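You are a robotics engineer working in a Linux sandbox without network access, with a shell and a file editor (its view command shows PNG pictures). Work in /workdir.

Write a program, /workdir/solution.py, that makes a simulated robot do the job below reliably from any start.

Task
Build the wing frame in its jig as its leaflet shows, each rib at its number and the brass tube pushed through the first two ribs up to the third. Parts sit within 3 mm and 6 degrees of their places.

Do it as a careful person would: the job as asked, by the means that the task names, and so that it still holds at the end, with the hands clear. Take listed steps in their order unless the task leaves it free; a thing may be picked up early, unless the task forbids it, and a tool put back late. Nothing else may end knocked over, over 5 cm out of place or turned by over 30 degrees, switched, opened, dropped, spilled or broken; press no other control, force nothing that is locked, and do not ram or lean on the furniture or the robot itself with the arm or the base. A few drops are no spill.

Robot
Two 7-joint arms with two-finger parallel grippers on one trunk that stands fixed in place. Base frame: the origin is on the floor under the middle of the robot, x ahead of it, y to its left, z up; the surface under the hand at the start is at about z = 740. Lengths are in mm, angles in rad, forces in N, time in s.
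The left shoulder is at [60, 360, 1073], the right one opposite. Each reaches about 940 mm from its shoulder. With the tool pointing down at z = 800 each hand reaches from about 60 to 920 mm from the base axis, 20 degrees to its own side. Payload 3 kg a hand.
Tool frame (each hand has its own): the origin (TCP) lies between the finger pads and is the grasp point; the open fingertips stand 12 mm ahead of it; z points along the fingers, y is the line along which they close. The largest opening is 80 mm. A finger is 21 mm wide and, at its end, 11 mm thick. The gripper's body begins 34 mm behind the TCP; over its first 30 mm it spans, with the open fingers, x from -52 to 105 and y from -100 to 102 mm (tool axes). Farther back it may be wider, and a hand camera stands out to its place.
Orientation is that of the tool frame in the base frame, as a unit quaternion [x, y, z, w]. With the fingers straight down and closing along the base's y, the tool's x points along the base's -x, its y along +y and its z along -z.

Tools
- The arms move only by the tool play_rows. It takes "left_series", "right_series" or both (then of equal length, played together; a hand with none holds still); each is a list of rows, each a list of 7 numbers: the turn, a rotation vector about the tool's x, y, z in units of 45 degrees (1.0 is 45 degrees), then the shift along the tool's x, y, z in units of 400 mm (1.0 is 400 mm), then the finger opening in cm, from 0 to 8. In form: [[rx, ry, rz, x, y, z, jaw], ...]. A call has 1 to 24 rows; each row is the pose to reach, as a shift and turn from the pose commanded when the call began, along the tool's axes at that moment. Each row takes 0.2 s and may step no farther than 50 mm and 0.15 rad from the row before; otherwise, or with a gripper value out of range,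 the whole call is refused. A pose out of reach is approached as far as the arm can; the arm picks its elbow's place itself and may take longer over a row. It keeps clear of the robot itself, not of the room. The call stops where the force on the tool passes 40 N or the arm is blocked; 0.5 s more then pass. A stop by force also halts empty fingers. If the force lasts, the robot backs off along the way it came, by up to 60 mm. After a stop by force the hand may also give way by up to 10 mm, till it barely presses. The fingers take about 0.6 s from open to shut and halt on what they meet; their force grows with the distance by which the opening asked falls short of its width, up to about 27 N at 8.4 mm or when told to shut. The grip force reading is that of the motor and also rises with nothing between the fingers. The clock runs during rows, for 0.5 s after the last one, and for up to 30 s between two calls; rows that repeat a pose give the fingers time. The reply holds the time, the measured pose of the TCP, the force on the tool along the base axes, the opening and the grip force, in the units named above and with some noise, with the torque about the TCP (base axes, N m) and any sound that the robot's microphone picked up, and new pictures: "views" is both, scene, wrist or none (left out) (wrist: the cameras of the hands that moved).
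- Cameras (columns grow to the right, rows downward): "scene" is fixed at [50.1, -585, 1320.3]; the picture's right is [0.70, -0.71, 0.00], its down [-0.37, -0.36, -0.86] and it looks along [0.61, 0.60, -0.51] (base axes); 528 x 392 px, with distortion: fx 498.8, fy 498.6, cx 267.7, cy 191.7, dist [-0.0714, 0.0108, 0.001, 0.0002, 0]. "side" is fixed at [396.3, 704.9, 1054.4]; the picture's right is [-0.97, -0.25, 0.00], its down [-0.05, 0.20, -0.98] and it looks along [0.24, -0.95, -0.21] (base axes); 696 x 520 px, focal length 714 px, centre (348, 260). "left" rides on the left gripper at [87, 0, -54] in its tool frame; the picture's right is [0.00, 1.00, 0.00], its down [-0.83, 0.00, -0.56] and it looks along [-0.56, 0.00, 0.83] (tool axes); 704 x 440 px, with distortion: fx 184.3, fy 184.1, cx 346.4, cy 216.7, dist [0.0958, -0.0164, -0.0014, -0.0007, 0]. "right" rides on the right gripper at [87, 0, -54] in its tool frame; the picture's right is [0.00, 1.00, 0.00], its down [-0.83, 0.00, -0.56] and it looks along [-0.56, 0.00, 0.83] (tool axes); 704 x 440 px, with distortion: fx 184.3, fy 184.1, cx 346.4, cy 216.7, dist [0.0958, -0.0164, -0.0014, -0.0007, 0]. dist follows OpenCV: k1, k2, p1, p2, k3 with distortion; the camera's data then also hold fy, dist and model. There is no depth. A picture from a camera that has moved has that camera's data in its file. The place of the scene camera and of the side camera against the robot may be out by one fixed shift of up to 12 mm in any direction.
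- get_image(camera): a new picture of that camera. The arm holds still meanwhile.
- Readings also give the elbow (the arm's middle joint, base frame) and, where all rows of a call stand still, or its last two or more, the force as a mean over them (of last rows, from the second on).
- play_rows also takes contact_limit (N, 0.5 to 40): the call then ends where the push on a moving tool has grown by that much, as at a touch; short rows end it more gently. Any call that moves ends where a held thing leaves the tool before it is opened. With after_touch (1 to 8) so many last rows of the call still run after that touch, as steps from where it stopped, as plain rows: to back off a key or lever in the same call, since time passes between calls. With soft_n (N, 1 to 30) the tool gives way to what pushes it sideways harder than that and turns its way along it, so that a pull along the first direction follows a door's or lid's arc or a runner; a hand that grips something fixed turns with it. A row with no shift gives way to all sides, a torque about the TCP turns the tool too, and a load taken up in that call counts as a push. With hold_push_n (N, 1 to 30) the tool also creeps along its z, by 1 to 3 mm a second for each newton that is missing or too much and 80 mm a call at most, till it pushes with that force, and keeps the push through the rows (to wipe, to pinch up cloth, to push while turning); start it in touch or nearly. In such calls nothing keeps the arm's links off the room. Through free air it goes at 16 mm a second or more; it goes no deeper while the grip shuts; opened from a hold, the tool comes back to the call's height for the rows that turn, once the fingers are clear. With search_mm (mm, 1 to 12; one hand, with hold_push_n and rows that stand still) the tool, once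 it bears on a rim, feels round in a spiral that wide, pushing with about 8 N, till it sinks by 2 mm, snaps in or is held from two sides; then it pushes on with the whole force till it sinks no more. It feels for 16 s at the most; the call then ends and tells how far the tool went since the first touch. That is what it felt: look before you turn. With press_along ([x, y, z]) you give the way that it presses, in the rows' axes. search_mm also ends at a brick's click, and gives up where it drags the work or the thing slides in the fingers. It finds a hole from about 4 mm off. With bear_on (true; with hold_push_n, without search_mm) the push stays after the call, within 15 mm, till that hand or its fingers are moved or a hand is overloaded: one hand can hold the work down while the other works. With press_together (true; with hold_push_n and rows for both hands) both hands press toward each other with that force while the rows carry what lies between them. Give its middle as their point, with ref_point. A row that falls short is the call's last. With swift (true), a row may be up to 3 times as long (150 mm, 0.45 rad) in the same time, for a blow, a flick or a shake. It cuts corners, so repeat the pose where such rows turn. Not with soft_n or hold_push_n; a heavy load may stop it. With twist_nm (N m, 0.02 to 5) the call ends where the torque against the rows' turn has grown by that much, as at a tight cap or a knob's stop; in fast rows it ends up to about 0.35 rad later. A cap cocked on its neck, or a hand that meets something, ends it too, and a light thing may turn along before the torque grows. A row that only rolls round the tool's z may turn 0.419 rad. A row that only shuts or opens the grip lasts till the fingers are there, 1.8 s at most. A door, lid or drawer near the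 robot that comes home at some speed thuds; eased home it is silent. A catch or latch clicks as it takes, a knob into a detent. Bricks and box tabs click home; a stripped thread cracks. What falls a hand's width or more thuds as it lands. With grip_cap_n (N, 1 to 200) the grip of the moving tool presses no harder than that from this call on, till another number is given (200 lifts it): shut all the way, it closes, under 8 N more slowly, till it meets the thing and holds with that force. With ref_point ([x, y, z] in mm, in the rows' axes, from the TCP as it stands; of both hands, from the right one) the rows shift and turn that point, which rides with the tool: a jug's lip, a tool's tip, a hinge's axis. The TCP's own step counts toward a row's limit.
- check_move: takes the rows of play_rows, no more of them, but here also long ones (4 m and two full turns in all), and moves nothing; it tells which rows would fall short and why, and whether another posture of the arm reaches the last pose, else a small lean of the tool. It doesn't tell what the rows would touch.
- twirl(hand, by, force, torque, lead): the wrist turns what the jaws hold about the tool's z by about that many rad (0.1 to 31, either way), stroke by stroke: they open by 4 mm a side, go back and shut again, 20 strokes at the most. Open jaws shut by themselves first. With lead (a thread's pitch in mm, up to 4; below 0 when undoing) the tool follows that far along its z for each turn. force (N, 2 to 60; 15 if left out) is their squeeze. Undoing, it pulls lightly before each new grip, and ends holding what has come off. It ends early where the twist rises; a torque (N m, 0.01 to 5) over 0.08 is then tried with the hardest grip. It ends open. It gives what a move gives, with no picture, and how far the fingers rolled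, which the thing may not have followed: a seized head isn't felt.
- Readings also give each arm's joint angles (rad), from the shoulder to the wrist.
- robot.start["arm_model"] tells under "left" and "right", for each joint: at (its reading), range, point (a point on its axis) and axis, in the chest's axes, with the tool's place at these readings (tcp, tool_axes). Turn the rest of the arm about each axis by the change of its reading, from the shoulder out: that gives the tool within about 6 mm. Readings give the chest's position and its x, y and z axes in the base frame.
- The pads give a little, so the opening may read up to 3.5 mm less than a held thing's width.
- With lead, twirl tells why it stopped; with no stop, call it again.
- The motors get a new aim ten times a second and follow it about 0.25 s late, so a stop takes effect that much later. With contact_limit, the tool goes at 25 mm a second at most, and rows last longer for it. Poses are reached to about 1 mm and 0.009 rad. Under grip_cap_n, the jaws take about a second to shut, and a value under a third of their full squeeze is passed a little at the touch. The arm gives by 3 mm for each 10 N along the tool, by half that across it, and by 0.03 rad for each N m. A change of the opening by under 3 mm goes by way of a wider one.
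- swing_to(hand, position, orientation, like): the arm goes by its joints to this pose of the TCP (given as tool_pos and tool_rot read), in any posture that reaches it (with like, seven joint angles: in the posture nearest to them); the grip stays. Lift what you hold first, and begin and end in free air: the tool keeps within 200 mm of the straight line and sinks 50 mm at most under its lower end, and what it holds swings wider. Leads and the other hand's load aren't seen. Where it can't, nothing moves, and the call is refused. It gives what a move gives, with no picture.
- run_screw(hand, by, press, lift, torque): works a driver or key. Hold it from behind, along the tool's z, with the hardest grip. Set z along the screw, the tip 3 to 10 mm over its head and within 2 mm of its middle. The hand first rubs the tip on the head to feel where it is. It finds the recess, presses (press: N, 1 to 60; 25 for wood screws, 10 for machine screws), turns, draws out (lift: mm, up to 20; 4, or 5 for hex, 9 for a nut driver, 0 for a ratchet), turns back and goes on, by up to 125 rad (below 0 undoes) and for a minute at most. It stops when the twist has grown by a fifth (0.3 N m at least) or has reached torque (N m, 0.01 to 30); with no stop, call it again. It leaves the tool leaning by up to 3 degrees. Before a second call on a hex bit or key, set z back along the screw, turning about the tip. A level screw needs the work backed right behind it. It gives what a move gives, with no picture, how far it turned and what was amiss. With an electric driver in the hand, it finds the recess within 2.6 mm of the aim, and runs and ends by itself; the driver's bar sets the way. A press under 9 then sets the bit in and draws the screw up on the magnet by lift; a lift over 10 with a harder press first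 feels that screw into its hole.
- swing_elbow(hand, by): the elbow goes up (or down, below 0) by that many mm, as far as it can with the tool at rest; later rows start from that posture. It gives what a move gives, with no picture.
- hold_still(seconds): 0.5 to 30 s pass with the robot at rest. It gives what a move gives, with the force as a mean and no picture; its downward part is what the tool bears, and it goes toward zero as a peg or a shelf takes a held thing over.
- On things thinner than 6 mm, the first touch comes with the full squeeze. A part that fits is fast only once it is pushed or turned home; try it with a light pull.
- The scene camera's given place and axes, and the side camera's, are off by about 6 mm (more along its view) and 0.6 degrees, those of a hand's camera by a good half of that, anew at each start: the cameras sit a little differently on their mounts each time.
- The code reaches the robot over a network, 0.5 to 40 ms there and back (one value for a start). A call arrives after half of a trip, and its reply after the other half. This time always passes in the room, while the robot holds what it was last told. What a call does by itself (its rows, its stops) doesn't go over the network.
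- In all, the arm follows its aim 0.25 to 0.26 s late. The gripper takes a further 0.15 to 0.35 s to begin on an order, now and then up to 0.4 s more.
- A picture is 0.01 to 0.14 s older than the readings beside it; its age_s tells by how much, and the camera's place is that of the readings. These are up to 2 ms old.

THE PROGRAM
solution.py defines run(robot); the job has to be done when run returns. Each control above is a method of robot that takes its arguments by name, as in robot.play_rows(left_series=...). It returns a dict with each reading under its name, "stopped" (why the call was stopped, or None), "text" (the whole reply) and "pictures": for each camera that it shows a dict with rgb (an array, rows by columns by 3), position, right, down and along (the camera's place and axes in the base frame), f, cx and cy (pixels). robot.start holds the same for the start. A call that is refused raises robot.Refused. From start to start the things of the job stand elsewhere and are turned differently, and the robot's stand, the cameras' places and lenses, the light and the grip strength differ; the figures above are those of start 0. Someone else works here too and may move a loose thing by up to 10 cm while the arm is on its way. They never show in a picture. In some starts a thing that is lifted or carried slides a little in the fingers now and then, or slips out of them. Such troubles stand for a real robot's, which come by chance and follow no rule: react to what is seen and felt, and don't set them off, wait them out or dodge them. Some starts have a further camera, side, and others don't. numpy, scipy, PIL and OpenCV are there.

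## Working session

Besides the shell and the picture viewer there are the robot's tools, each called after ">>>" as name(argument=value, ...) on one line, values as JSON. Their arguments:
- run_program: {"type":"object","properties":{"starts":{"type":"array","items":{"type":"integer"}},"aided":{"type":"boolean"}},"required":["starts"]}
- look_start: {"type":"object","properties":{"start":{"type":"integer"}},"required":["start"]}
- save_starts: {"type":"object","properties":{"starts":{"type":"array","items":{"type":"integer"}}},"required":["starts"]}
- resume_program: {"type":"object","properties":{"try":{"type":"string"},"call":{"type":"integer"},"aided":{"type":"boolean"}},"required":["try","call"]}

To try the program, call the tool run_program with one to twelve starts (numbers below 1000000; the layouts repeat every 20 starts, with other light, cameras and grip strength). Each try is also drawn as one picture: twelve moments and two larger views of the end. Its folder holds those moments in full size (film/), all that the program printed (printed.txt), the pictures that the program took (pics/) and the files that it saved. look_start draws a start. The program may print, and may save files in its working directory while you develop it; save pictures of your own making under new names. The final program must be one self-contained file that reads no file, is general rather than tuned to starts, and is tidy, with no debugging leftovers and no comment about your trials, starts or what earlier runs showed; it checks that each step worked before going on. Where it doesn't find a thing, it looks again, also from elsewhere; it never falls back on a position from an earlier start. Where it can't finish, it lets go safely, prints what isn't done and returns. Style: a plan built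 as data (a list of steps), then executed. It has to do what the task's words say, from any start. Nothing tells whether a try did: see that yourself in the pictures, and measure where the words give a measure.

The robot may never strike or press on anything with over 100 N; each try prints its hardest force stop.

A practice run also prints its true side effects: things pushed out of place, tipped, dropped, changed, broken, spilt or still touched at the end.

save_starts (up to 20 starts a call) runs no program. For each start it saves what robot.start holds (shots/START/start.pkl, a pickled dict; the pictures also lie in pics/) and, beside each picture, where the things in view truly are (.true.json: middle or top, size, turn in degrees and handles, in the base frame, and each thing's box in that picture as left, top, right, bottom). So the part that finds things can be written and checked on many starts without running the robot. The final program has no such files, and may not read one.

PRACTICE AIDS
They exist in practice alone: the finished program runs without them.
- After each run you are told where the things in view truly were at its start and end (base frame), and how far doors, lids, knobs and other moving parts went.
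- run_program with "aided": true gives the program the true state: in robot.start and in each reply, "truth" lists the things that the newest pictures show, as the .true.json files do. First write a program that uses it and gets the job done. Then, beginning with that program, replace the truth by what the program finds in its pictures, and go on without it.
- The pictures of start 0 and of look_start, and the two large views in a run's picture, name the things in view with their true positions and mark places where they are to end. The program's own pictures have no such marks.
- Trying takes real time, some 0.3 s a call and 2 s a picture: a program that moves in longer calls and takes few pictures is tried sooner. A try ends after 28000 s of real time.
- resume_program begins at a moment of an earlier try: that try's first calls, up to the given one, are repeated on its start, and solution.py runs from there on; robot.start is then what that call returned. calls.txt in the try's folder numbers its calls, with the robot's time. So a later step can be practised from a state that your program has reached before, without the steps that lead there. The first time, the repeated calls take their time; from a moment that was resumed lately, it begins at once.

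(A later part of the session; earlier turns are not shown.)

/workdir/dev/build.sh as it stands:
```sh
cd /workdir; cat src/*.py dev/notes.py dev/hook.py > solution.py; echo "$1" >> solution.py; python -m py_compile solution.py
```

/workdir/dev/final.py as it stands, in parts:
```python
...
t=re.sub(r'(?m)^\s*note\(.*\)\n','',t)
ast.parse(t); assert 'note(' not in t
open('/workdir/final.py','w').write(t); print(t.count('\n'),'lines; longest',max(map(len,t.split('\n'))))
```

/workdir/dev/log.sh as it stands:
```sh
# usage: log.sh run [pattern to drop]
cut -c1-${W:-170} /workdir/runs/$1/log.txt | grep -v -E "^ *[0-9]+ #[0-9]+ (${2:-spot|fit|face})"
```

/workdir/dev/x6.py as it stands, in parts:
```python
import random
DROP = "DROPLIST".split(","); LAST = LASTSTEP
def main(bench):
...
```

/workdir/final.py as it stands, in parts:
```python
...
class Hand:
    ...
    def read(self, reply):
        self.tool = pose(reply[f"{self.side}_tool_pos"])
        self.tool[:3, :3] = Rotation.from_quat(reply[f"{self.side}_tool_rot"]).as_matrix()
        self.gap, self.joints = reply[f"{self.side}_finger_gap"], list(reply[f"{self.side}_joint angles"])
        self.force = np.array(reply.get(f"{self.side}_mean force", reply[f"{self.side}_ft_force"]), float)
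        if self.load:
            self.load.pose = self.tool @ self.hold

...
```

>>> run_program(starts=[130,131,132,133,134,135,136,137,138,139], aided=false)

```text
start 130: the program ran to its end; ended at 1422 s after 981 calls; force stops 0; side effects: none; picture: runs/048_start130/film.png
truly, at the start (base frame, mm): wing jig middle [589.0, -70.0, 763.0], turned -90.0 degrees; first rib middle [603.0, 229.0, 762.0], turned -8.0 degrees; second rib middle [698.0, 214.0, 762.0], turned -8.0 degrees; third rib middle [539.0, 233.0, 762.0], turned -8.0 degrees; fourth rib middle [634.0, 219.0, 762.0], turned -8.0 degrees; fifth rib middle [507.0, 234.0, 762.0], turned -8.0 degrees; sixth rib middle [665.0, 211.0, 762.0], turned -8.0 degrees; seventh rib middle [570.0, 221.0, 762.0], turned -8.0 degrees; spruce spar middle [745.0, -56.0, 761.0], turned -92.0 degrees; spruce spar middle [768.0, -57.0, 761.0], turned -92.0 degrees; balsa leading edge middle [791.0, -57.0, 763.0], turned -92.0 degrees; balsa trailing edge middle [818.0, -58.0, 761.0], turned -92.0 degrees; brass joiner tube middle [722.0, -55.0, 762.0], turned -92.0 degrees; balsa tip block middle [766.0, 167.0, 750.0], turned 8.0 degrees; rib holder middle [601.0, 214.0, 749.0], turned -8.0 degrees; blue spares carton middle [560.0, 468.0, 748.0], turned -84.0 degrees
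truly, at the end (base frame, mm): wing jig middle [589.0, -70.0, 763.0], turned -90.0 degrees; first rib middle [585.0, 90.0, 777.0], turned -90.0 degrees; second rib middle [583.0, 46.0, 777.0], turned -90.0 degrees; third rib middle [580.0, 2.0, 777.0], turned -90.0 degrees; fourth rib middle [578.0, -42.0, 777.0], turned -90.0 degrees; fifth rib middle [576.0, -86.0, 777.0], turned -90.0 degrees; sixth rib middle [574.0, -130.0, 777.0], turned -90.0 degrees; seventh rib middle [572.0, -174.0, 777.0], turned -90.0 degrees; spruce spar middle [554.0, -54.0, 784.0], turned -90.0 degrees; spruce spar middle [555.0, -53.0, 770.0], turned -90.0 degrees; balsa leading edge middle [520.0, -52.0, 772.0], turned -87.0 degrees; balsa trailing edge middle [640.0, -53.0, 770.0], turned -98.0 degrees; brass joiner tube middle [577.0, 55.0, 775.0], turned -90.0 degrees; balsa tip block middle [576.0, -216.0, 777.0], turned -89.0 degrees; green outer wing middle [530.0, -513.0, 763.0], turned -90.0 degrees; brown mailer right lid wing middle [585.0, 590.0, 741.0], turned to 0.0 degrees (shut 90.0, open 0.0)
truly, parts that move: brown mailer right lid wing turns from 90 (shut) to 0 (open) degrees: 0 at the start, 0 to 0 on the way, 0 at the end
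UNDONE 0

start 131: the program ran to its end; ended at 1377 s after 962 calls; force stops 0; side effects: none; picture: runs/048_start131/film.png
truly, at the start (base frame, mm): wing jig middle [589.0, -220.0, 763.0], turned -90.0 degrees; first rib middle [603.0, 102.0, 762.0], turned -21.0 degrees; second rib middle [692.0, 66.0, 762.0], turned -21.0 degrees; third rib middle [542.0, 122.0, 762.0], turned -21.0 degrees; fourth rib middle [631.0, 85.0, 762.0], turned -21.0 degrees; fifth rib middle [511.0, 130.0, 762.0], turned -21.0 degrees; sixth rib middle [660.0, 70.0, 762.0], turned -21.0 degrees; seventh rib middle [569.0, 103.0, 762.0], turned -21.0 degrees; spruce spar middle [736.0, -217.0, 761.0], turned -89.0 degrees; spruce spar middle [759.0, -216.0, 761.0], turned -89.0 degrees; balsa leading edge middle [782.0, -216.0, 763.0], turned -89.0 degrees; balsa trailing edge middle [809.0, -216.0, 761.0], turned -89.0 degrees; brass joiner tube middle [713.0, -217.0, 762.0], turned -89.0 degrees; balsa tip block middle [769.0, 108.0, 750.0], turned -17.0 degrees; brass nose weight middle [530.0, -520.0, 752.0], turned -90.0 degrees; yellow flight battery middle [605.0, -520.0, 752.0], turned -86.0 degrees
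truly, at the end (base frame, mm): wing jig middle [589.0, -220.0, 763.0], turned -90.0 degrees; first rib middle [585.0, -60.0, 777.0], turned -90.0 degrees; second rib middle [583.0, -103.0, 777.0], turned -90.0 degrees; third rib middle [581.0, -148.0, 777.0], turned -90.0 degrees; fourth rib middle [579.0, -192.0, 777.0], turned -90.0 degrees; fifth rib middle [577.0, -236.0, 777.0], turned -90.0 degrees; sixth rib middle [575.0, -280.0, 777.0], turned -90.0 degrees; seventh rib middle [573.0, -324.0, 777.0], turned -90.0 degrees; spruce spar middle [555.0, -203.0, 784.0], turned -90.0 degrees; spruce spar middle [555.0, -203.0, 770.0], turned -90.0 degrees; balsa leading edge middle [521.0, -202.0, 772.0], turned -87.0 degrees; balsa trailing edge middle [641.0, -203.0, 770.0], turned -98.0 degrees; brass joiner tube middle [578.0, -96.0, 775.0], turned -90.0 degrees; balsa tip block middle [576.0, -366.0, 777.0], turned -90.0 degrees; yellow flight battery middle [605.0, -520.0, 752.0], turned -86.0 degrees; blue canopy middle [659.0, -595.0, 751.0], turned -90.0 degrees
truly, parts that move: brown mailer lid turns from 90 (shut) to 0 (open) degrees: -0 at the start, -0 to -0 on the way, -0 at the end; brown mailer tuck flap turns from 90 (shut) to 0 (open) degrees: -0 at the start, -0 to -0 on the way, -0 at the end; brown mailer right lid wing turns from 90 (shut) to 0 (open) degrees: 0 at the start, 0 to 0 on the way, 0 at the end
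UNDONE 0

start 132: the program ran to its end; ended at 1622 s after 1125 calls; force stops 0; side effects: none; picture: runs/048_start132/film.png
truly, at the start (base frame, mm): wing jig middle [639.0, -220.0, 763.0], turned -90.0 degrees; first rib middle [673.0, 96.0, 762.0], turned -16.0 degrees; second rib middle [765.0, 68.0, 762.0], turned -16.0 degrees; third rib middle [611.0, 109.0, 762.0], turned -16.0 degrees; fourth rib middle [703.0, 81.0, 762.0], turned -16.0 degrees; fifth rib middle [579.0, 114.0, 762.0], turned -16.0 degrees; sixth rib middle [732.0, 69.0, 762.0], turned -16.0 degrees; seventh rib middle [639.0, 93.0, 762.0], turned -16.0 degrees; spruce spar middle [788.0, -202.0, 761.0], turned -92.0 degrees; spruce spar middle [811.0, -203.0, 761.0], turned -92.0 degrees; balsa leading edge middle [834.0, -204.0, 763.0], turned -92.0 degrees; balsa trailing edge middle [861.0, -204.0, 761.0], turned -92.0 degrees; brass joiner tube middle [765.0, -202.0, 762.0], turned -92.0 degrees; balsa tip block middle [852.0, 85.0, 750.0], turned -3.0 degrees; brass nose weight middle [580.0, -520.0, 752.0], turned -90.0 degrees; yellow flight battery middle [655.0, -520.0, 752.0], turned -86.0 degrees
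truly, at the end (base frame, mm): wing jig middle [639.0, -220.0, 763.0], turned -90.0 degrees; first rib middle [636.0, -60.0, 777.0], turned -90.0 degrees; second rib middle [634.0, -104.0, 777.0], turned -90.0 degrees; third rib middle [631.0, -148.0, 777.0], turned -90.0 degrees; fourth rib middle [629.0, -192.0, 777.0], turned -90.0 degrees; fifth rib middle [627.0, -236.0, 777.0], turned -90.0 degrees; sixth rib middle [625.0, -280.0, 777.0], turned -90.0 degrees; seventh rib middle [623.0, -323.0, 777.0], turned -90.0 degrees; spruce spar middle [605.0, -203.0, 784.0], turned -90.0 degrees; spruce spar middle [605.0, -203.0, 770.0], turned -90.0 degrees; balsa leading edge middle [570.0, -202.0, 772.0], turned -87.0 degrees; balsa trailing edge middle [690.0, -203.0, 770.0], turned -98.0 degrees; brass joiner tube middle [628.0, -95.0, 775.0], turned -90.0 degrees; balsa tip block middle [626.0, -366.0, 777.0], turned -90.0 degrees; brass nose weight middle [580.0, -520.0, 752.0], turned -90.0 degrees; yellow flight battery middle [655.0, -520.0, 752.0], turned -86.0 degrees
truly, parts that move: brown mailer lid turns from 90 (shut) to 0 (open) degrees: -0 at the start, -0 to -0 on the way, -0 at the end; brown mailer back wall turns from 90 (shut) to 0 (open) degrees: -0 at the start, -0 to -0 on the way, -0 at the end
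set the tip block on its pins: the left hand stopped in row 7 (left hand): the held thing left the tool; the commanded pose is now the measured one
UNDONE 0

start 133: the program ran to its end; ended at 1437 s after 996 calls; force stops 0; side effects: none; picture: runs/048_start133/film.png
truly, at the start (base frame, mm): wing jig middle [589.0, -170.0, 763.0], turned -90.0 degrees; first rib middle [620.0, 157.0, 762.0], turned 0.0 degrees; second rib middle [716.0, 155.0, 762.0], turned 0.0 degrees; third rib middle [556.0, 152.0, 762.0], turned 0.0 degrees; fourth rib middle [652.0, 151.0, 762.0], turned 0.0 degrees; fifth rib middle [524.0, 148.0, 762.0], turned 0.0 degrees; sixth rib middle [684.0, 147.0, 762.0], turned 0.0 degrees; seventh rib middle [588.0, 144.0, 762.0], turned 0.0 degrees; spruce spar middle [750.0, -170.0, 761.0], turned -90.0 degrees; spruce spar middle [773.0, -170.0, 761.0], turned -90.0 degrees; balsa leading edge middle [796.0, -170.0, 763.0], turned -90.0 degrees; balsa trailing edge middle [823.0, -170.0, 761.0], turned -90.0 degrees; brass joiner tube middle [714.0, -96.0, 754.0], turned -104.0 degrees; balsa tip block middle [770.0, 46.0, 750.0], turned -5.0 degrees; rib holder middle [620.0, 142.0, 749.0], turned 0.0 degrees; brass nose weight middle [530.0, -470.0, 752.0], turned -90.0 degrees
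truly, at the end (base frame, mm): wing jig middle [589.0, -170.0, 763.0], turned -90.0 degrees; first rib middle [585.0, -10.0, 777.0], turned -90.0 degrees; second rib middle [583.0, -54.0, 777.0], turned -91.0 degrees; third rib middle [581.0, -98.0, 777.0], turned -90.0 degrees; fourth rib middle [579.0, -142.0, 777.0], turned -90.0 degrees; fifth rib middle [577.0, -186.0, 777.0], turned -90.0 degrees; sixth rib middle [575.0, -230.0, 777.0], turned -90.0 degrees; seventh rib middle [573.0, -274.0, 777.0], turned -90.0 degrees; spruce spar middle [555.0, -154.0, 784.0], turned -90.0 degrees; spruce spar middle [555.0, -153.0, 770.0], turned -90.0 degrees; balsa leading edge middle [520.0, -153.0, 772.0], turned -87.0 degrees; balsa trailing edge middle [641.0, -153.0, 770.0], turned -98.0 degrees; brass joiner tube middle [577.0, -46.0, 775.0], turned -90.0 degrees; balsa tip block middle [576.0, -316.0, 777.0], turned -90.0 degrees; green outer wing middle [530.0, -613.0, 763.0], turned -90.0 degrees; blue canopy middle [659.0, -545.0, 751.0], turned -90.0 degrees
truly, parts that move: brown mailer lid turns from 90 (shut) to 0 (open) degrees: -0 at the start, -0 to -0 on the way, -0 at the end; brown mailer tuck flap turns from 90 (shut) to 0 (open) degrees: -0 at the start, -0 to -0 on the way, -0 at the end
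UNDONE 0

start 134: the program ran to its end; ended at 1545 s after 1050 calls; force stops 0; side effects: none; picture: runs/048_start134/film.png
truly, at the start (base frame, mm): wing jig middle [639.0, -120.0, 763.0], turned -90.0 degrees; first rib middle [638.0, 204.0, 762.0], turned 20.0 degrees; second rib middle [729.0, 235.0, 762.0], turned 20.0 degrees; third rib middle [580.0, 179.0, 762.0], turned 20.0 degrees; fourth rib middle [671.0, 210.0, 762.0], turned 20.0 degrees; fifth rib middle [551.0, 165.0, 762.0], turned 20.0 degrees; sixth rib middle [702.0, 217.0, 762.0], turned 20.0 degrees; seventh rib middle [612.0, 182.0, 762.0], turned 20.0 degrees; spruce spar middle [797.0, -122.0, 761.0], turned -91.0 degrees; spruce spar middle [820.0, -122.0, 761.0], turned -91.0 degrees; balsa leading edge middle [843.0, -123.0, 763.0], turned -91.0 degrees; balsa trailing edge middle [870.0, -123.0, 761.0], turned -91.0 degrees; brass joiner tube middle [774.0, -122.0, 762.0], turned -91.0 degrees; balsa tip block middle [830.0, 137.0, 750.0], turned 13.0 degrees; rib holder middle [643.0, 190.0, 749.0], turned 20.0 degrees; blue spares carton middle [610.0, 418.0, 748.0], turned -84.0 degrees
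truly, at the end (base frame, mm): wing jig middle [639.0, -120.0, 763.0], turned -90.0 degrees; first rib middle [636.0, 40.0, 777.0], turned -90.0 degrees; second rib middle [633.0, -4.0, 777.0], turned -90.0 degrees; third rib middle [631.0, -48.0, 777.0], turned -90.0 degrees; fourth rib middle [629.0, -91.0, 777.0], turned -90.0 degrees; fifth rib middle [627.0, -135.0, 777.0], turned -90.0 degrees; sixth rib middle [626.0, -179.0, 777.0], turned -90.0 degrees; seventh rib middle [624.0, -224.0, 777.0], turned -90.0 degrees; spruce spar middle [605.0, -104.0, 784.0], turned -90.0 degrees; spruce spar middle [605.0, -103.0, 770.0], turned -90.0 degrees; balsa leading edge middle [571.0, -102.0, 772.0], turned -87.0 degrees; balsa trailing edge middle [691.0, -103.0, 770.0], turned -98.0 degrees; brass joiner tube middle [628.0, 4.0, 775.0], turned -91.0 degrees; balsa tip block middle [626.0, -266.0, 777.0], turned -89.0 degrees; green outer wing middle [580.0, -563.0, 763.0], turned -90.0 degrees; green wing's holder middle [580.0, -575.0, 749.0], turned -90.0 degrees
truly, parts that move: brown mailer right lid wing turns from 90 (shut) to 0 (open) degrees: 0 at the start, 0 to 0 on the way, 0 at the end; brown mailer right back ear turns from 90 (shut) to 0 (open) degrees: 0 at the start, 0 to 0 on the way, 0 at the end
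UNDONE 0

start 135: the program ran to its end; ended at 1339 s after 903 calls; force stops 0; side effects: none; picture: runs/048_start135/film.png
truly, at the start (base frame, mm): wing jig middle [539.0, -120.0, 763.0], turned -90.0 degrees; first rib middle [577.0, 174.0, 762.0], turned 1.0 degrees; second rib middle [673.0, 173.0, 762.0], turned 1.0 degrees; third rib middle [513.0, 168.0, 762.0], turned 1.0 degrees; fourth rib middle [609.0, 168.0, 762.0], turned 1.0 degrees; fifth rib middle [481.0, 164.0, 762.0], turned 1.0 degrees; sixth rib middle [641.0, 165.0, 762.0], turned 1.0 degrees; seventh rib middle [545.0, 161.0, 762.0], turned 1.0 degrees; spruce spar middle [689.0, -118.0, 761.0], turned -89.0 degrees; spruce spar middle [712.0, -118.0, 761.0], turned -89.0 degrees; balsa leading edge middle [735.0, -117.0, 763.0], turned -89.0 degrees; balsa trailing edge middle [762.0, -117.0, 761.0], turned -89.0 degrees; brass joiner tube middle [666.0, -119.0, 762.0], turned -89.0 degrees; balsa tip block middle [724.0, 203.0, 750.0], turned 5.0 degrees; rib holder middle [577.0, 159.0, 749.0], turned 1.0 degrees; yellow flight battery middle [555.0, -420.0, 752.0], turned -86.0 degrees
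truly, at the end (base frame, mm): wing jig middle [539.0, -120.0, 763.0], turned -90.0 degrees; first rib middle [535.0, 40.0, 777.0], turned -90.0 degrees; second rib middle [533.0, -4.0, 777.0], turned -90.0 degrees; third rib middle [531.0, -48.0, 777.0], turned -90.0 degrees; fourth rib middle [529.0, -92.0, 777.0], turned -90.0 degrees; fifth rib middle [527.0, -135.0, 777.0], turned -90.0 degrees; sixth rib middle [525.0, -180.0, 777.0], turned -90.0 degrees; seventh rib middle [523.0, -224.0, 777.0], turned -90.0 degrees; spruce spar middle [505.0, -104.0, 784.0], turned -90.0 degrees; spruce spar middle [505.0, -103.0, 770.0], turned -90.0 degrees; balsa leading edge middle [471.0, -102.0, 772.0], turned -87.0 degrees; balsa trailing edge middle [590.0, -103.0, 770.0], turned -98.0 degrees; brass joiner tube middle [527.0, 4.0, 775.0], turned -89.0 degrees; balsa tip block middle [526.0, -266.0, 777.0], turned -90.0 degrees; grey motor pod middle [704.0, -555.0, 775.0], turned -90.0 degrees; blue fin middle [709.0, -635.0, 782.0], turned -90.0 degrees
truly, parts that move: brown mailer right lid wing turns from 90 (shut) to 0 (open) degrees: 0 at the start, 0 to 0 on the way, 0 at the end; brown mailer tuck flap turns from 90 (shut) to 0 (open) degrees: -0 at the start, -0 to -0 on the way, -0 at the end
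UNDONE 0

start 136: the program ran to its end; ended at 1512 s after 1027 calls; force stops 0; side effects: none; picture: runs/048_start136/film.png
truly, at the start (base frame, mm): wing jig middle [639.0, -220.0, 763.0], turned -90.0 degrees; first rib middle [675.0, 54.0, 762.0], turned -1.0 degrees; second rib middle [771.0, 51.0, 762.0], turned -1.0 degrees; third rib middle [611.0, 51.0, 762.0], turned -1.0 degrees; fourth rib middle [707.0, 47.0, 762.0], turned -1.0 degrees; fifth rib middle [579.0, 47.0, 762.0], turned -1.0 degrees; sixth rib middle [739.0, 43.0, 762.0], turned -1.0 degrees; seventh rib middle [643.0, 42.0, 762.0], turned -1.0 degrees; spruce spar middle [800.0, -220.0, 761.0], turned -90.0 degrees; spruce spar middle [823.0, -220.0, 761.0], turned -90.0 degrees; balsa leading edge middle [846.0, -220.0, 763.0], turned -90.0 degrees; balsa trailing edge middle [873.0, -220.0, 761.0], turned -90.0 degrees; brass joiner tube middle [755.0, -282.0, 744.0], turned 86.0 degrees; balsa tip block middle [842.0, 1.0, 750.0], turned -10.0 degrees; rib holder middle [675.0, 39.0, 749.0], turned -1.0 degrees; blue spares carton middle [610.0, 318.0, 748.0], turned -84.0 degrees
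truly, at the end (base frame, mm): wing jig middle [639.0, -220.0, 763.0], turned -90.0 degrees; first rib middle [635.0, -60.0, 777.0], turned -90.0 degrees; second rib middle [633.0, -104.0, 777.0], turned -90.0 degrees; third rib middle [631.0, -148.0, 777.0], turned -90.0 degrees; fourth rib middle [629.0, -192.0, 777.0], turned -90.0 degrees; fifth rib middle [627.0, -235.0, 777.0], turned -90.0 degrees; sixth rib middle [625.0, -280.0, 777.0], turned -90.0 degrees; seventh rib middle [623.0, -324.0, 777.0], turned -90.0 degrees; spruce spar middle [605.0, -204.0, 784.0], turned -90.0 degrees; spruce spar middle [605.0, -203.0, 770.0], turned -90.0 degrees; balsa leading edge middle [570.0, -202.0, 772.0], turned -87.0 degrees; balsa trailing edge middle [690.0, -203.0, 770.0], turned -98.0 degrees; brass joiner tube middle [627.0, -95.0, 775.0], turned -90.0 degrees; balsa tip block middle [626.0, -366.0, 777.0], turned -89.0 degrees; brass nose weight middle [580.0, -520.0, 752.0], turned -90.0 degrees; yellow flight battery middle [655.0, -520.0, 752.0], turned -86.0 degrees
truly, parts that move: brown mailer lid turns from 90 (shut) to 0 (open) degrees: -0 at the start, -0 to -0 on the way, -0 at the end; brown mailer back wall turns from 90 (shut) to 0 (open) degrees: -0 at the start, -0 to -0 on the way, -0 at the end; brown mailer right back ear turns from 90 (shut) to 0 (open) degrees: 0 at the start, 0 to 0 on the way, 0 at the end
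UNDONE 0

start 137: the program ran to its end; ended at 1587 s after 1117 calls; force stops 0; side effects: none; picture: runs/048_start137/film.png
truly, at the start (base frame, mm): wing jig middle [539.0, -170.0, 763.0], turned -90.0 degrees; first rib middle [545.0, 147.0, 762.0], turned 20.0 degrees; second rib middle [636.0, 177.0, 762.0], turned 20.0 degrees; third rib middle [486.0, 121.0, 762.0], turned 20.0 degrees; fourth rib middle [577.0, 152.0, 762.0], turned 20.0 degrees; fifth rib middle [458.0, 107.0, 762.0], turned 20.0 degrees; sixth rib middle [609.0, 159.0, 762.0], turned 20.0 degrees; seventh rib middle [519.0, 125.0, 762.0], turned 20.0 degrees; spruce spar middle [694.0, -150.0, 761.0], turned -91.0 degrees; spruce spar middle [717.0, -150.0, 761.0], turned -91.0 degrees; balsa leading edge middle [740.0, -151.0, 763.0], turned -91.0 degrees; balsa trailing edge middle [767.0, -152.0, 761.0], turned -91.0 degrees; brass joiner tube middle [671.0, -149.0, 762.0], turned -91.0 degrees; balsa tip block middle [729.0, 102.0, 750.0], turned 3.0 degrees; rib holder middle [550.0, 132.0, 749.0], turned 20.0 degrees; red spares carton middle [585.0, 363.0, 748.0], turned -95.0 degrees
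truly, at the end (base frame, mm): wing jig middle [539.0, -170.0, 763.0], turned -90.0 degrees; first rib middle [535.0, -10.0, 777.0], turned -90.0 degrees; second rib middle [533.0, -54.0, 777.0], turned -90.0 degrees; third rib middle [531.0, -98.0, 777.0], turned -90.0 degrees; fourth rib middle [529.0, -142.0, 777.0], turned -90.0 degrees; fifth rib middle [527.0, -186.0, 777.0], turned -90.0 degrees; sixth rib middle [525.0, -230.0, 777.0], turned -90.0 degrees; seventh rib middle [523.0, -274.0, 777.0], turned -90.0 degrees; spruce spar middle [505.0, -153.0, 784.0], turned -90.0 degrees; spruce spar middle [505.0, -153.0, 770.0], turned -90.0 degrees; balsa leading edge middle [471.0, -152.0, 772.0], turned -87.0 degrees; balsa trailing edge middle [590.0, -153.0, 770.0], turned -98.0 degrees; brass joiner tube middle [527.0, -45.0, 775.0], turned -90.0 degrees; balsa tip block middle [526.0, -316.0, 777.0], turned -90.0 degrees; grey motor pod middle [704.0, -605.0, 775.0], turned -90.0 degrees; blue canopy middle [609.0, -545.0, 751.0], turned -90.0 degrees
truly, parts that move: brown mailer tuck flap turns from 90 (shut) to 0 (open) degrees: -0 at the start, -0 to -0 on the way, -0 at the end; brown mailer lid turns from 90 (shut) to 0 (open) degrees: -0 at the start, -0 to -0 on the way, -0 at the end
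lay the upper spar: the upper spar is not in its place
UNDONE 0

start 138: the program ran to its end; ended at 1384 s after 929 calls; force stops 0; side effects: none; picture: runs/048_start138/film.png
truly, at the start (base frame, mm): wing jig middle [539.0, -120.0, 763.0], turned -90.0 degrees; first rib middle [564.0, 188.0, 762.0], turned -7.0 degrees; second rib middle [659.0, 175.0, 762.0], turned -7.0 degrees; third rib middle [500.0, 192.0, 762.0], turned -7.0 degrees; fourth rib middle [595.0, 179.0, 762.0], turned -7.0 degrees; fifth rib middle [468.0, 192.0, 762.0], turned -7.0 degrees; sixth rib middle [626.0, 171.0, 762.0], turned -7.0 degrees; seventh rib middle [531.0, 180.0, 762.0], turned -7.0 degrees; spruce spar middle [700.0, -120.0, 761.0], turned -90.0 degrees; spruce spar middle [723.0, -120.0, 761.0], turned -90.0 degrees; balsa leading edge middle [746.0, -120.0, 763.0], turned -90.0 degrees; balsa trailing edge middle [773.0, -120.0, 761.0], turned -90.0 degrees; brass joiner tube middle [677.0, -120.0, 762.0], turned -90.0 degrees; balsa tip block middle [724.0, 183.0, 750.0], turned 7.0 degrees; rib holder middle [562.0, 174.0, 749.0], turned -7.0 degrees; brass nose weight middle [480.0, -420.0, 752.0], turned -90.0 degrees
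truly, at the end (base frame, mm): wing jig middle [539.0, -120.0, 763.0], turned -90.0 degrees; first rib middle [535.0, 40.0, 777.0], turned -90.0 degrees; second rib middle [533.0, -4.0, 777.0], turned -91.0 degrees; third rib middle [531.0, -48.0, 777.0], turned -90.0 degrees; fourth rib middle [529.0, -92.0, 777.0], turned -90.0 degrees; fifth rib middle [527.0, -136.0, 777.0], turned -90.0 degrees; sixth rib middle [525.0, -180.0, 777.0], turned -90.0 degrees; seventh rib middle [523.0, -224.0, 777.0], turned -90.0 degrees; spruce spar middle [505.0, -104.0, 784.0], turned -90.0 degrees; spruce spar middle [505.0, -103.0, 770.0], turned -90.0 degrees; balsa leading edge middle [470.0, -103.0, 772.0], turned -87.0 degrees; balsa trailing edge middle [590.0, -103.0, 770.0], turned -98.0 degrees; brass joiner tube middle [527.0, 5.0, 775.0], turned -91.0 degrees; balsa tip block middle [526.0, -266.0, 777.0], turned -90.0 degrees; grey motor pod middle [704.0, -555.0, 775.0], turned -90.0 degrees; blue fin middle [709.0, -635.0, 782.0], turned -90.0 degrees
truly, parts that move: brown mailer right lid wing turns from 90 (shut) to 0 (open) degrees: 0 at the start, 0 to 0 on the way, 0 at the end; brown mailer tuck flap turns from 90 (shut) to 0 (open) degrees: -0 at the start, -0 to -0 on the way, -0 at the end
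UNDONE 0

start 139: the program ran to its end; ended at 1510 s after 1062 calls; force stops 0; side effects: none; picture: runs/048_start139/film.png
truly, at the start (base frame, mm): wing jig middle [639.0, -70.0, 763.0], turned -90.0 degrees; first rib middle [680.0, 211.0, 762.0], turned 4.0 degrees; second rib middle [776.0, 216.0, 762.0], turned 4.0 degrees; third rib middle [617.0, 203.0, 762.0], turned 4.0 degrees; fourth rib middle [713.0, 208.0, 762.0], turned 4.0 degrees; fifth rib middle [585.0, 197.0, 762.0], turned 4.0 degrees; sixth rib middle [745.0, 206.0, 762.0], turned 4.0 degrees; seventh rib middle [649.0, 197.0, 762.0], turned 4.0 degrees; spruce spar middle [786.0, -68.0, 761.0], turned -89.0 degrees; spruce spar middle [809.0, -68.0, 761.0], turned -89.0 degrees; balsa leading edge middle [832.0, -67.0, 763.0], turned -89.0 degrees; balsa trailing edge middle [859.0, -67.0, 761.0], turned -89.0 degrees; brass joiner tube middle [763.0, -68.0, 762.0], turned -89.0 degrees; balsa tip block middle [828.0, 266.0, 750.0], turned -2.0 degrees; brass nose weight middle [580.0, -370.0, 752.0], turned -90.0 degrees; rib holder middle [681.0, 196.0, 749.0], turned 4.0 degrees
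truly, at the end (base frame, mm): wing jig middle [639.0, -70.0, 763.0], turned -90.0 degrees; first rib middle [635.0, 90.0, 777.0], turned -90.0 degrees; second rib middle [633.0, 46.0, 777.0], turned -90.0 degrees; third rib middle [631.0, 2.0, 777.0], turned -90.0 degrees; fourth rib middle [629.0, -42.0, 777.0], turned -90.0 degrees; fifth rib middle [627.0, -86.0, 777.0], turned -90.0 degrees; sixth rib middle [625.0, -130.0, 777.0], turned -90.0 degrees; seventh rib middle [623.0, -173.0, 777.0], turned -90.0 degrees; spruce spar middle [605.0, -54.0, 784.0], turned -90.0 degrees; spruce spar middle [605.0, -52.0, 770.0], turned -90.0 degrees; balsa leading edge middle [571.0, -52.0, 772.0], turned -87.0 degrees; balsa trailing edge middle [691.0, -53.0, 770.0], turned -98.0 degrees; brass joiner tube middle [627.0, 55.0, 775.0], turned -90.0 degrees; balsa tip block middle [626.0, -216.0, 777.0], turned -90.0 degrees; green outer wing middle [580.0, -513.0, 763.0], turned -90.0 degrees; green wing's holder middle [580.0, -525.0, 749.0], turned -90.0 degrees
truly, parts that move: brown mailer right lid wing turns from 90 (shut) to 0 (open) degrees: 0 at the start, 0 to 0 on the way, 0 at the end; brown mailer right back ear turns from 90 (shut) to 0 (open) degrees: 0 at the start, 0 to 0 on the way, 0 at the end
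UNDONE 0
```

```bash
cd /workdir; W=170 sh dev/log.sh 048_start132 'face|STATE|ribs|press |spot|fit|found|parked|drag|last look|can_go' | awk '/STEP lay the lower/{exit} 1'; echo; W=170 sh dev/log.sh 048_start137 'face|STATE|ribs|spot|fit|found|parked|drag|last look|can_go' | awk '/STEP lay the upper/{f=1} /STEP feed/{exit} f'; echo;  W=170 sh dev/log.sh 044_start112 'face|STATE|ribs|spot|fit|found|parked|drag|last look|can_go' | awk '/STEP lay the upper/{f=1} /SETBACK/{if(f){print; exit}} f'
```

```text
   2 #0 STEP find the jig and the parts 0
 108 #41 mount right [0.67 3.94 -10.71 | -0.08 0.16 0.06]
 111 #41 mount left [-2.06 1.46 0.69 | -0.03 0.22 0.17]
 169 #48 STEP set the tip block on its pins 0
 186 #48 route tip block 41.92 Lf x-3 z18.0 l8 r0 o42 c28 REST drag:L y161 l-28 by(-30 52)
 231 #54 route tip block 39.27 Lf x-3 z15.0 l8 r0 o42 c25 REST drag:L y161 l-28 by(-30 52)
 254 #63 shove down True (0.05 0.03 -1.42) (0.00 0.60 -0.20)
 268 #70 shoved (-30.35 52.43 -1.42) (-30.00 51.96 0.00) (0.60 -1.00 3.30)
 274 #71 route tip block 26.98 Lf x-3 z15.0 l16 r0 o42 c27 REST None
 300 #78 route tip block 25.22 Lf x-3 z15.0 l8 r0 o42 c25 REST None
 320 #97 gripped tip block 29.30 30.10 (0.01 -0.06 -0.26) (0.09 0.19 0.07)
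 332 #101 stopped stopped in row 7 (left hand): the held thing left the tool; the commanded pose is now the measured one
 332 #101 SHORT [623.08 -105.18 813.55 | 180.00 8.00 0.02] [623.40 -106.10 813.10 | -179.87 8.15 0.24] 46.16 time: 227.2 (0.32 1.05 0.54 1.21 -0.42 1.11 -2.28)
 332 #101 SETBACK the left hand stopped in row 7 (left hand): the held thing left the tool; the commanded pose is now the measured one 
 428 #139 sightings (0.90 0.88 0.75 0.74) [626.74 -106.08 789.85 | 180.00 0.00 180.00]
 437 #139 sightings (0.90 0.88 0.75 0.74) [626.74 -106.08 789.85 | 180.00 0.00 180.00]
 443 #139 hunted tip block 0.99 (627.31 -105.67 784.85) [627.16 -105.81 775.00 | -1.09 0.01 0.87]
 443 #139 STEP set the tip block on its pins 1
 444 #139 route tip block 3.33 R x-3 z15.0 l0 r0 o42 c3 None
 463 #145 route tip block 3.33 R x-3 z15.0 l0 r0 o42 c3 None
 482 #172 gripped tip block 29.30 30.10 (-0.69 -0.09 -1.62) (-0.09 0.02 -0.14)
 492 #176 HOLD tip block 0.92 -0.28 29.30
 513 #192 poke 0 0 16 [0.31 -0.29 -0.27 | -0.11 -0.13 -0.35] (0.50 -0.39 3.81)
 524 #198 PLACED tip block 0.98 [0.28 -0.22 0.30 | -0.04 0.17 -0.21] (0.28 0.41 0.46)

1471 #838 STEP lay the upper spar 0
1473 #838 route upper spar 10.73 R x-98 z9.5 l8 r0 o20 c11 None
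1500 #849 route upper spar 10.73 R x-98 z9.5 l8 r0 o20 c11 None
1534 #876 gripped upper spar 6.90 8.00 (0.02 -0.23 0.49) (0.17 -0.14 -0.21)
1543 #880 HOLD upper spar 0.92 -1.15 6.90
1557 #892 press (0.30 0.00 -3.50) (-0.35 0.10 0.62)
1559 #893 press (0.50 0.20 -4.50) (-0.49 0.01 1.08)
1561 #894 press (0.60 -0.20 -5.60) (-0.47 -0.19 2.53)
1564 #895 press (0.20 0.20 -3.30) (-0.08 -0.35 1.86)
1567 #896 press (-0.20 0.50 -3.40) (-0.34 -0.32 3.88)
1570 #897 press (0.00 0.20 -3.60) (-0.59 -0.37 4.49)
1572 #898 press (0.20 0.10 -3.60) (-0.49 -0.17 4.90)
1572 #898 poke 0 0 11 [-0.43 -0.88 1.31 | 0.02 0.12 0.05] (-0.01 0.49 4.90)
1576 #900 press (0.00 -2.40 0.40) (0.00 0.06 0.45)
1579 #901 press (-0.20 -4.70 0.50) (-0.21 1.21 0.71)
1582 #902 press (-0.20 -4.80 0.60) (-0.55 2.35 0.83)
1582 #902 slid True [-148.30 -0.82 0.80 | 0.02 -2.06 0.05] (2.35 0.56 0.83)
1585 #903 levelled [-1.09 -1.13 2.39 | 0.02 -0.60 -0.03] (1.10 0.50 3.70)
1588 #904 press (-0.10 -0.10 -0.10) (0.14 1.00 3.92)
1588 #904 pressed [-1.19 -1.08 2.29 | -0.14 -0.60 -0.04] (1.00 -0.14 3.92)
1608 #915 PLACED upper spar 0.94 [-1.13 -0.63 4.70 | -0.08 -2.08 -0.21] (1.23 1.16 10.03)
1608 #915 SETBACK the upper spar is not in its place 
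1656 #935 STEP lay the upper spar 1
1656 #935 route upper spar 3.33 R x-56 z9.5 l0 r0 o20 c3 None
1683 #949 route upper spar 3.33 R x-56 z9.5 l0 r0 o20 c3 None
1705 #976 gripped upper spar 6.40 8.00 (0.04 1.25 0.13) (-0.02 0.22 -0.07)
1712 #979 HOLD upper spar 0.85 -1.21 6.40
1726 #991 press (0.10 -0.20 -4.60) (-0.27 0.04 0.08)
1728 #992 press (-0.10 -0.10 -9.10) (0.02 -0.06 -0.15)
1731 #993 press (0.00 -0.40 -10.60) (-0.41 -0.39 2.20)
1735 #994 press (0.20 0.10 -0.10) (-0.94 -0.26 4.46)
1735 #994 poke 0 0 11 [-0.76 -0.76 -0.52 | -0.08 0.46 -0.06] (-0.12 0.94 4.47)
1738 #996 press (0.30 -3.10 -0.30) (0.00 0.02 0.11)
1741 #997 press (0.60 -4.90 0.10) (-0.16 0.94 0.09)
1744 #998 press (0.70 -5.00 0.20) (-0.43 2.98 0.45)
1744 #998 slid True [-149.02 -0.74 0.45 | -0.08 -1.56 0.02] (2.98 0.44 0.45)
1748 #999 levelled [-2.03 0.07 0.06 | 0.08 0.06 0.26] (2.90 0.20 0.50)
1751 #1000 press (0.10 0.10 0.00) (-0.99 0.71 3.97)
1751 #1000 pressed [-1.93 -0.03 0.06 | 0.08 0.06 0.26] (0.71 0.99 3.97)
1773 #1011 PLACED upper spar 0.94 [-1.03 0.33 0.08 | 0.22 -0.10 0.13] (1.03 0.66 0.34)

1828 #866 STEP lay the upper spar 0
1829 #866 route upper spar 10.73 R x-98 z9.5 l8 r0 o20 c11 None
1849 #877 route upper spar 10.73 R x-98 z9.5 l8 r0 o20 c11 None
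1865 #889 gripped upper spar 7.20 8.00 (-0.18 0.09 0.31) (0.08 0.03 -0.18)
1875 #893 HOLD upper spar 0.92 -0.72 7.20
1888 #904 press (-0.10 0.30 -7.70) (0.35 -0.01 0.15)
1890 #905 press (0.80 -0.50 -10.50) (-0.57 -0.14 2.37)
1893 #906 press (0.90 -0.40 -10.60) (-0.54 -0.12 4.04)
1893 #906 poke 0 0 11 [-0.60 -1.10 0.68 | -0.13 0.03 -0.26] (0.01 0.54 4.04)
1898 #908 press (-0.80 -3.70 0.30) (0.00 0.32 0.14)
1901 #909 press (-0.30 -4.00 0.50) (-0.66 2.02 0.76)
1903 #910 press (-0.10 -4.00 0.30) (-0.08 2.32 0.56)
1905 #911 press (-0.10 -4.00 0.30) (-0.06 2.45 0.37)
1905 #911 slid True [-147.80 -0.08 -0.09 | 0.04 -1.83 -0.17] (2.45 0.06 0.37)
1909 #912 levelled [-0.89 -0.74 1.06 | 0.12 -0.29 -0.25] (1.40 -1.70 1.20)
1912 #913 press (-0.10 0.20 -0.20) (-0.55 0.80 4.46)
1915 #914 press (0.10 0.20 -0.20) (-0.95 0.38 4.41)
1915 #914 pressed [-0.70 -0.82 0.72 | 0.20 -0.21 -0.24] (0.38 0.96 4.41)
1935 #925 PLACED upper spar 0.95 [-0.86 -0.31 3.58 | 0.19 -1.66 -0.34] (0.92 1.18 7.85)
1935 #925 SETBACK the upper spar is not in its place 
```

```bash
cd /workdir; rm -rf src_047; cp -r src src_048; python - <<'E'
import re
s=open('dev/final.py').read()
s=s.replace("ast.parse(t)","t=re.sub(r'(?m)^\\s*dump\\(.*\\)\\n','',t)\nast.parse(t)")
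open('dev/final.py','w').write(s)
E
cat dev/final.py; sh dev/build.sh "$(sed 's/DROPLIST/tube,rib 3/;s/LASTSTEP/17/' dev/x6.py)"
```

```text
import glob,re,ast
t=''.join(open(f).read() for f in sorted(glob.glob('/workdir/src/*.py')))
t=re.sub(r'(?m)^\s*note\(.*\)\n','',t)
t=re.sub(r'(?m)^\s*dump\(.*\)\n','',t)
ast.parse(t); assert 'note(' not in t
open('/workdir/final.py','w').write(t); print(t.count('\n'),'lines; longest',max(map(len,t.split('\n'))))
```

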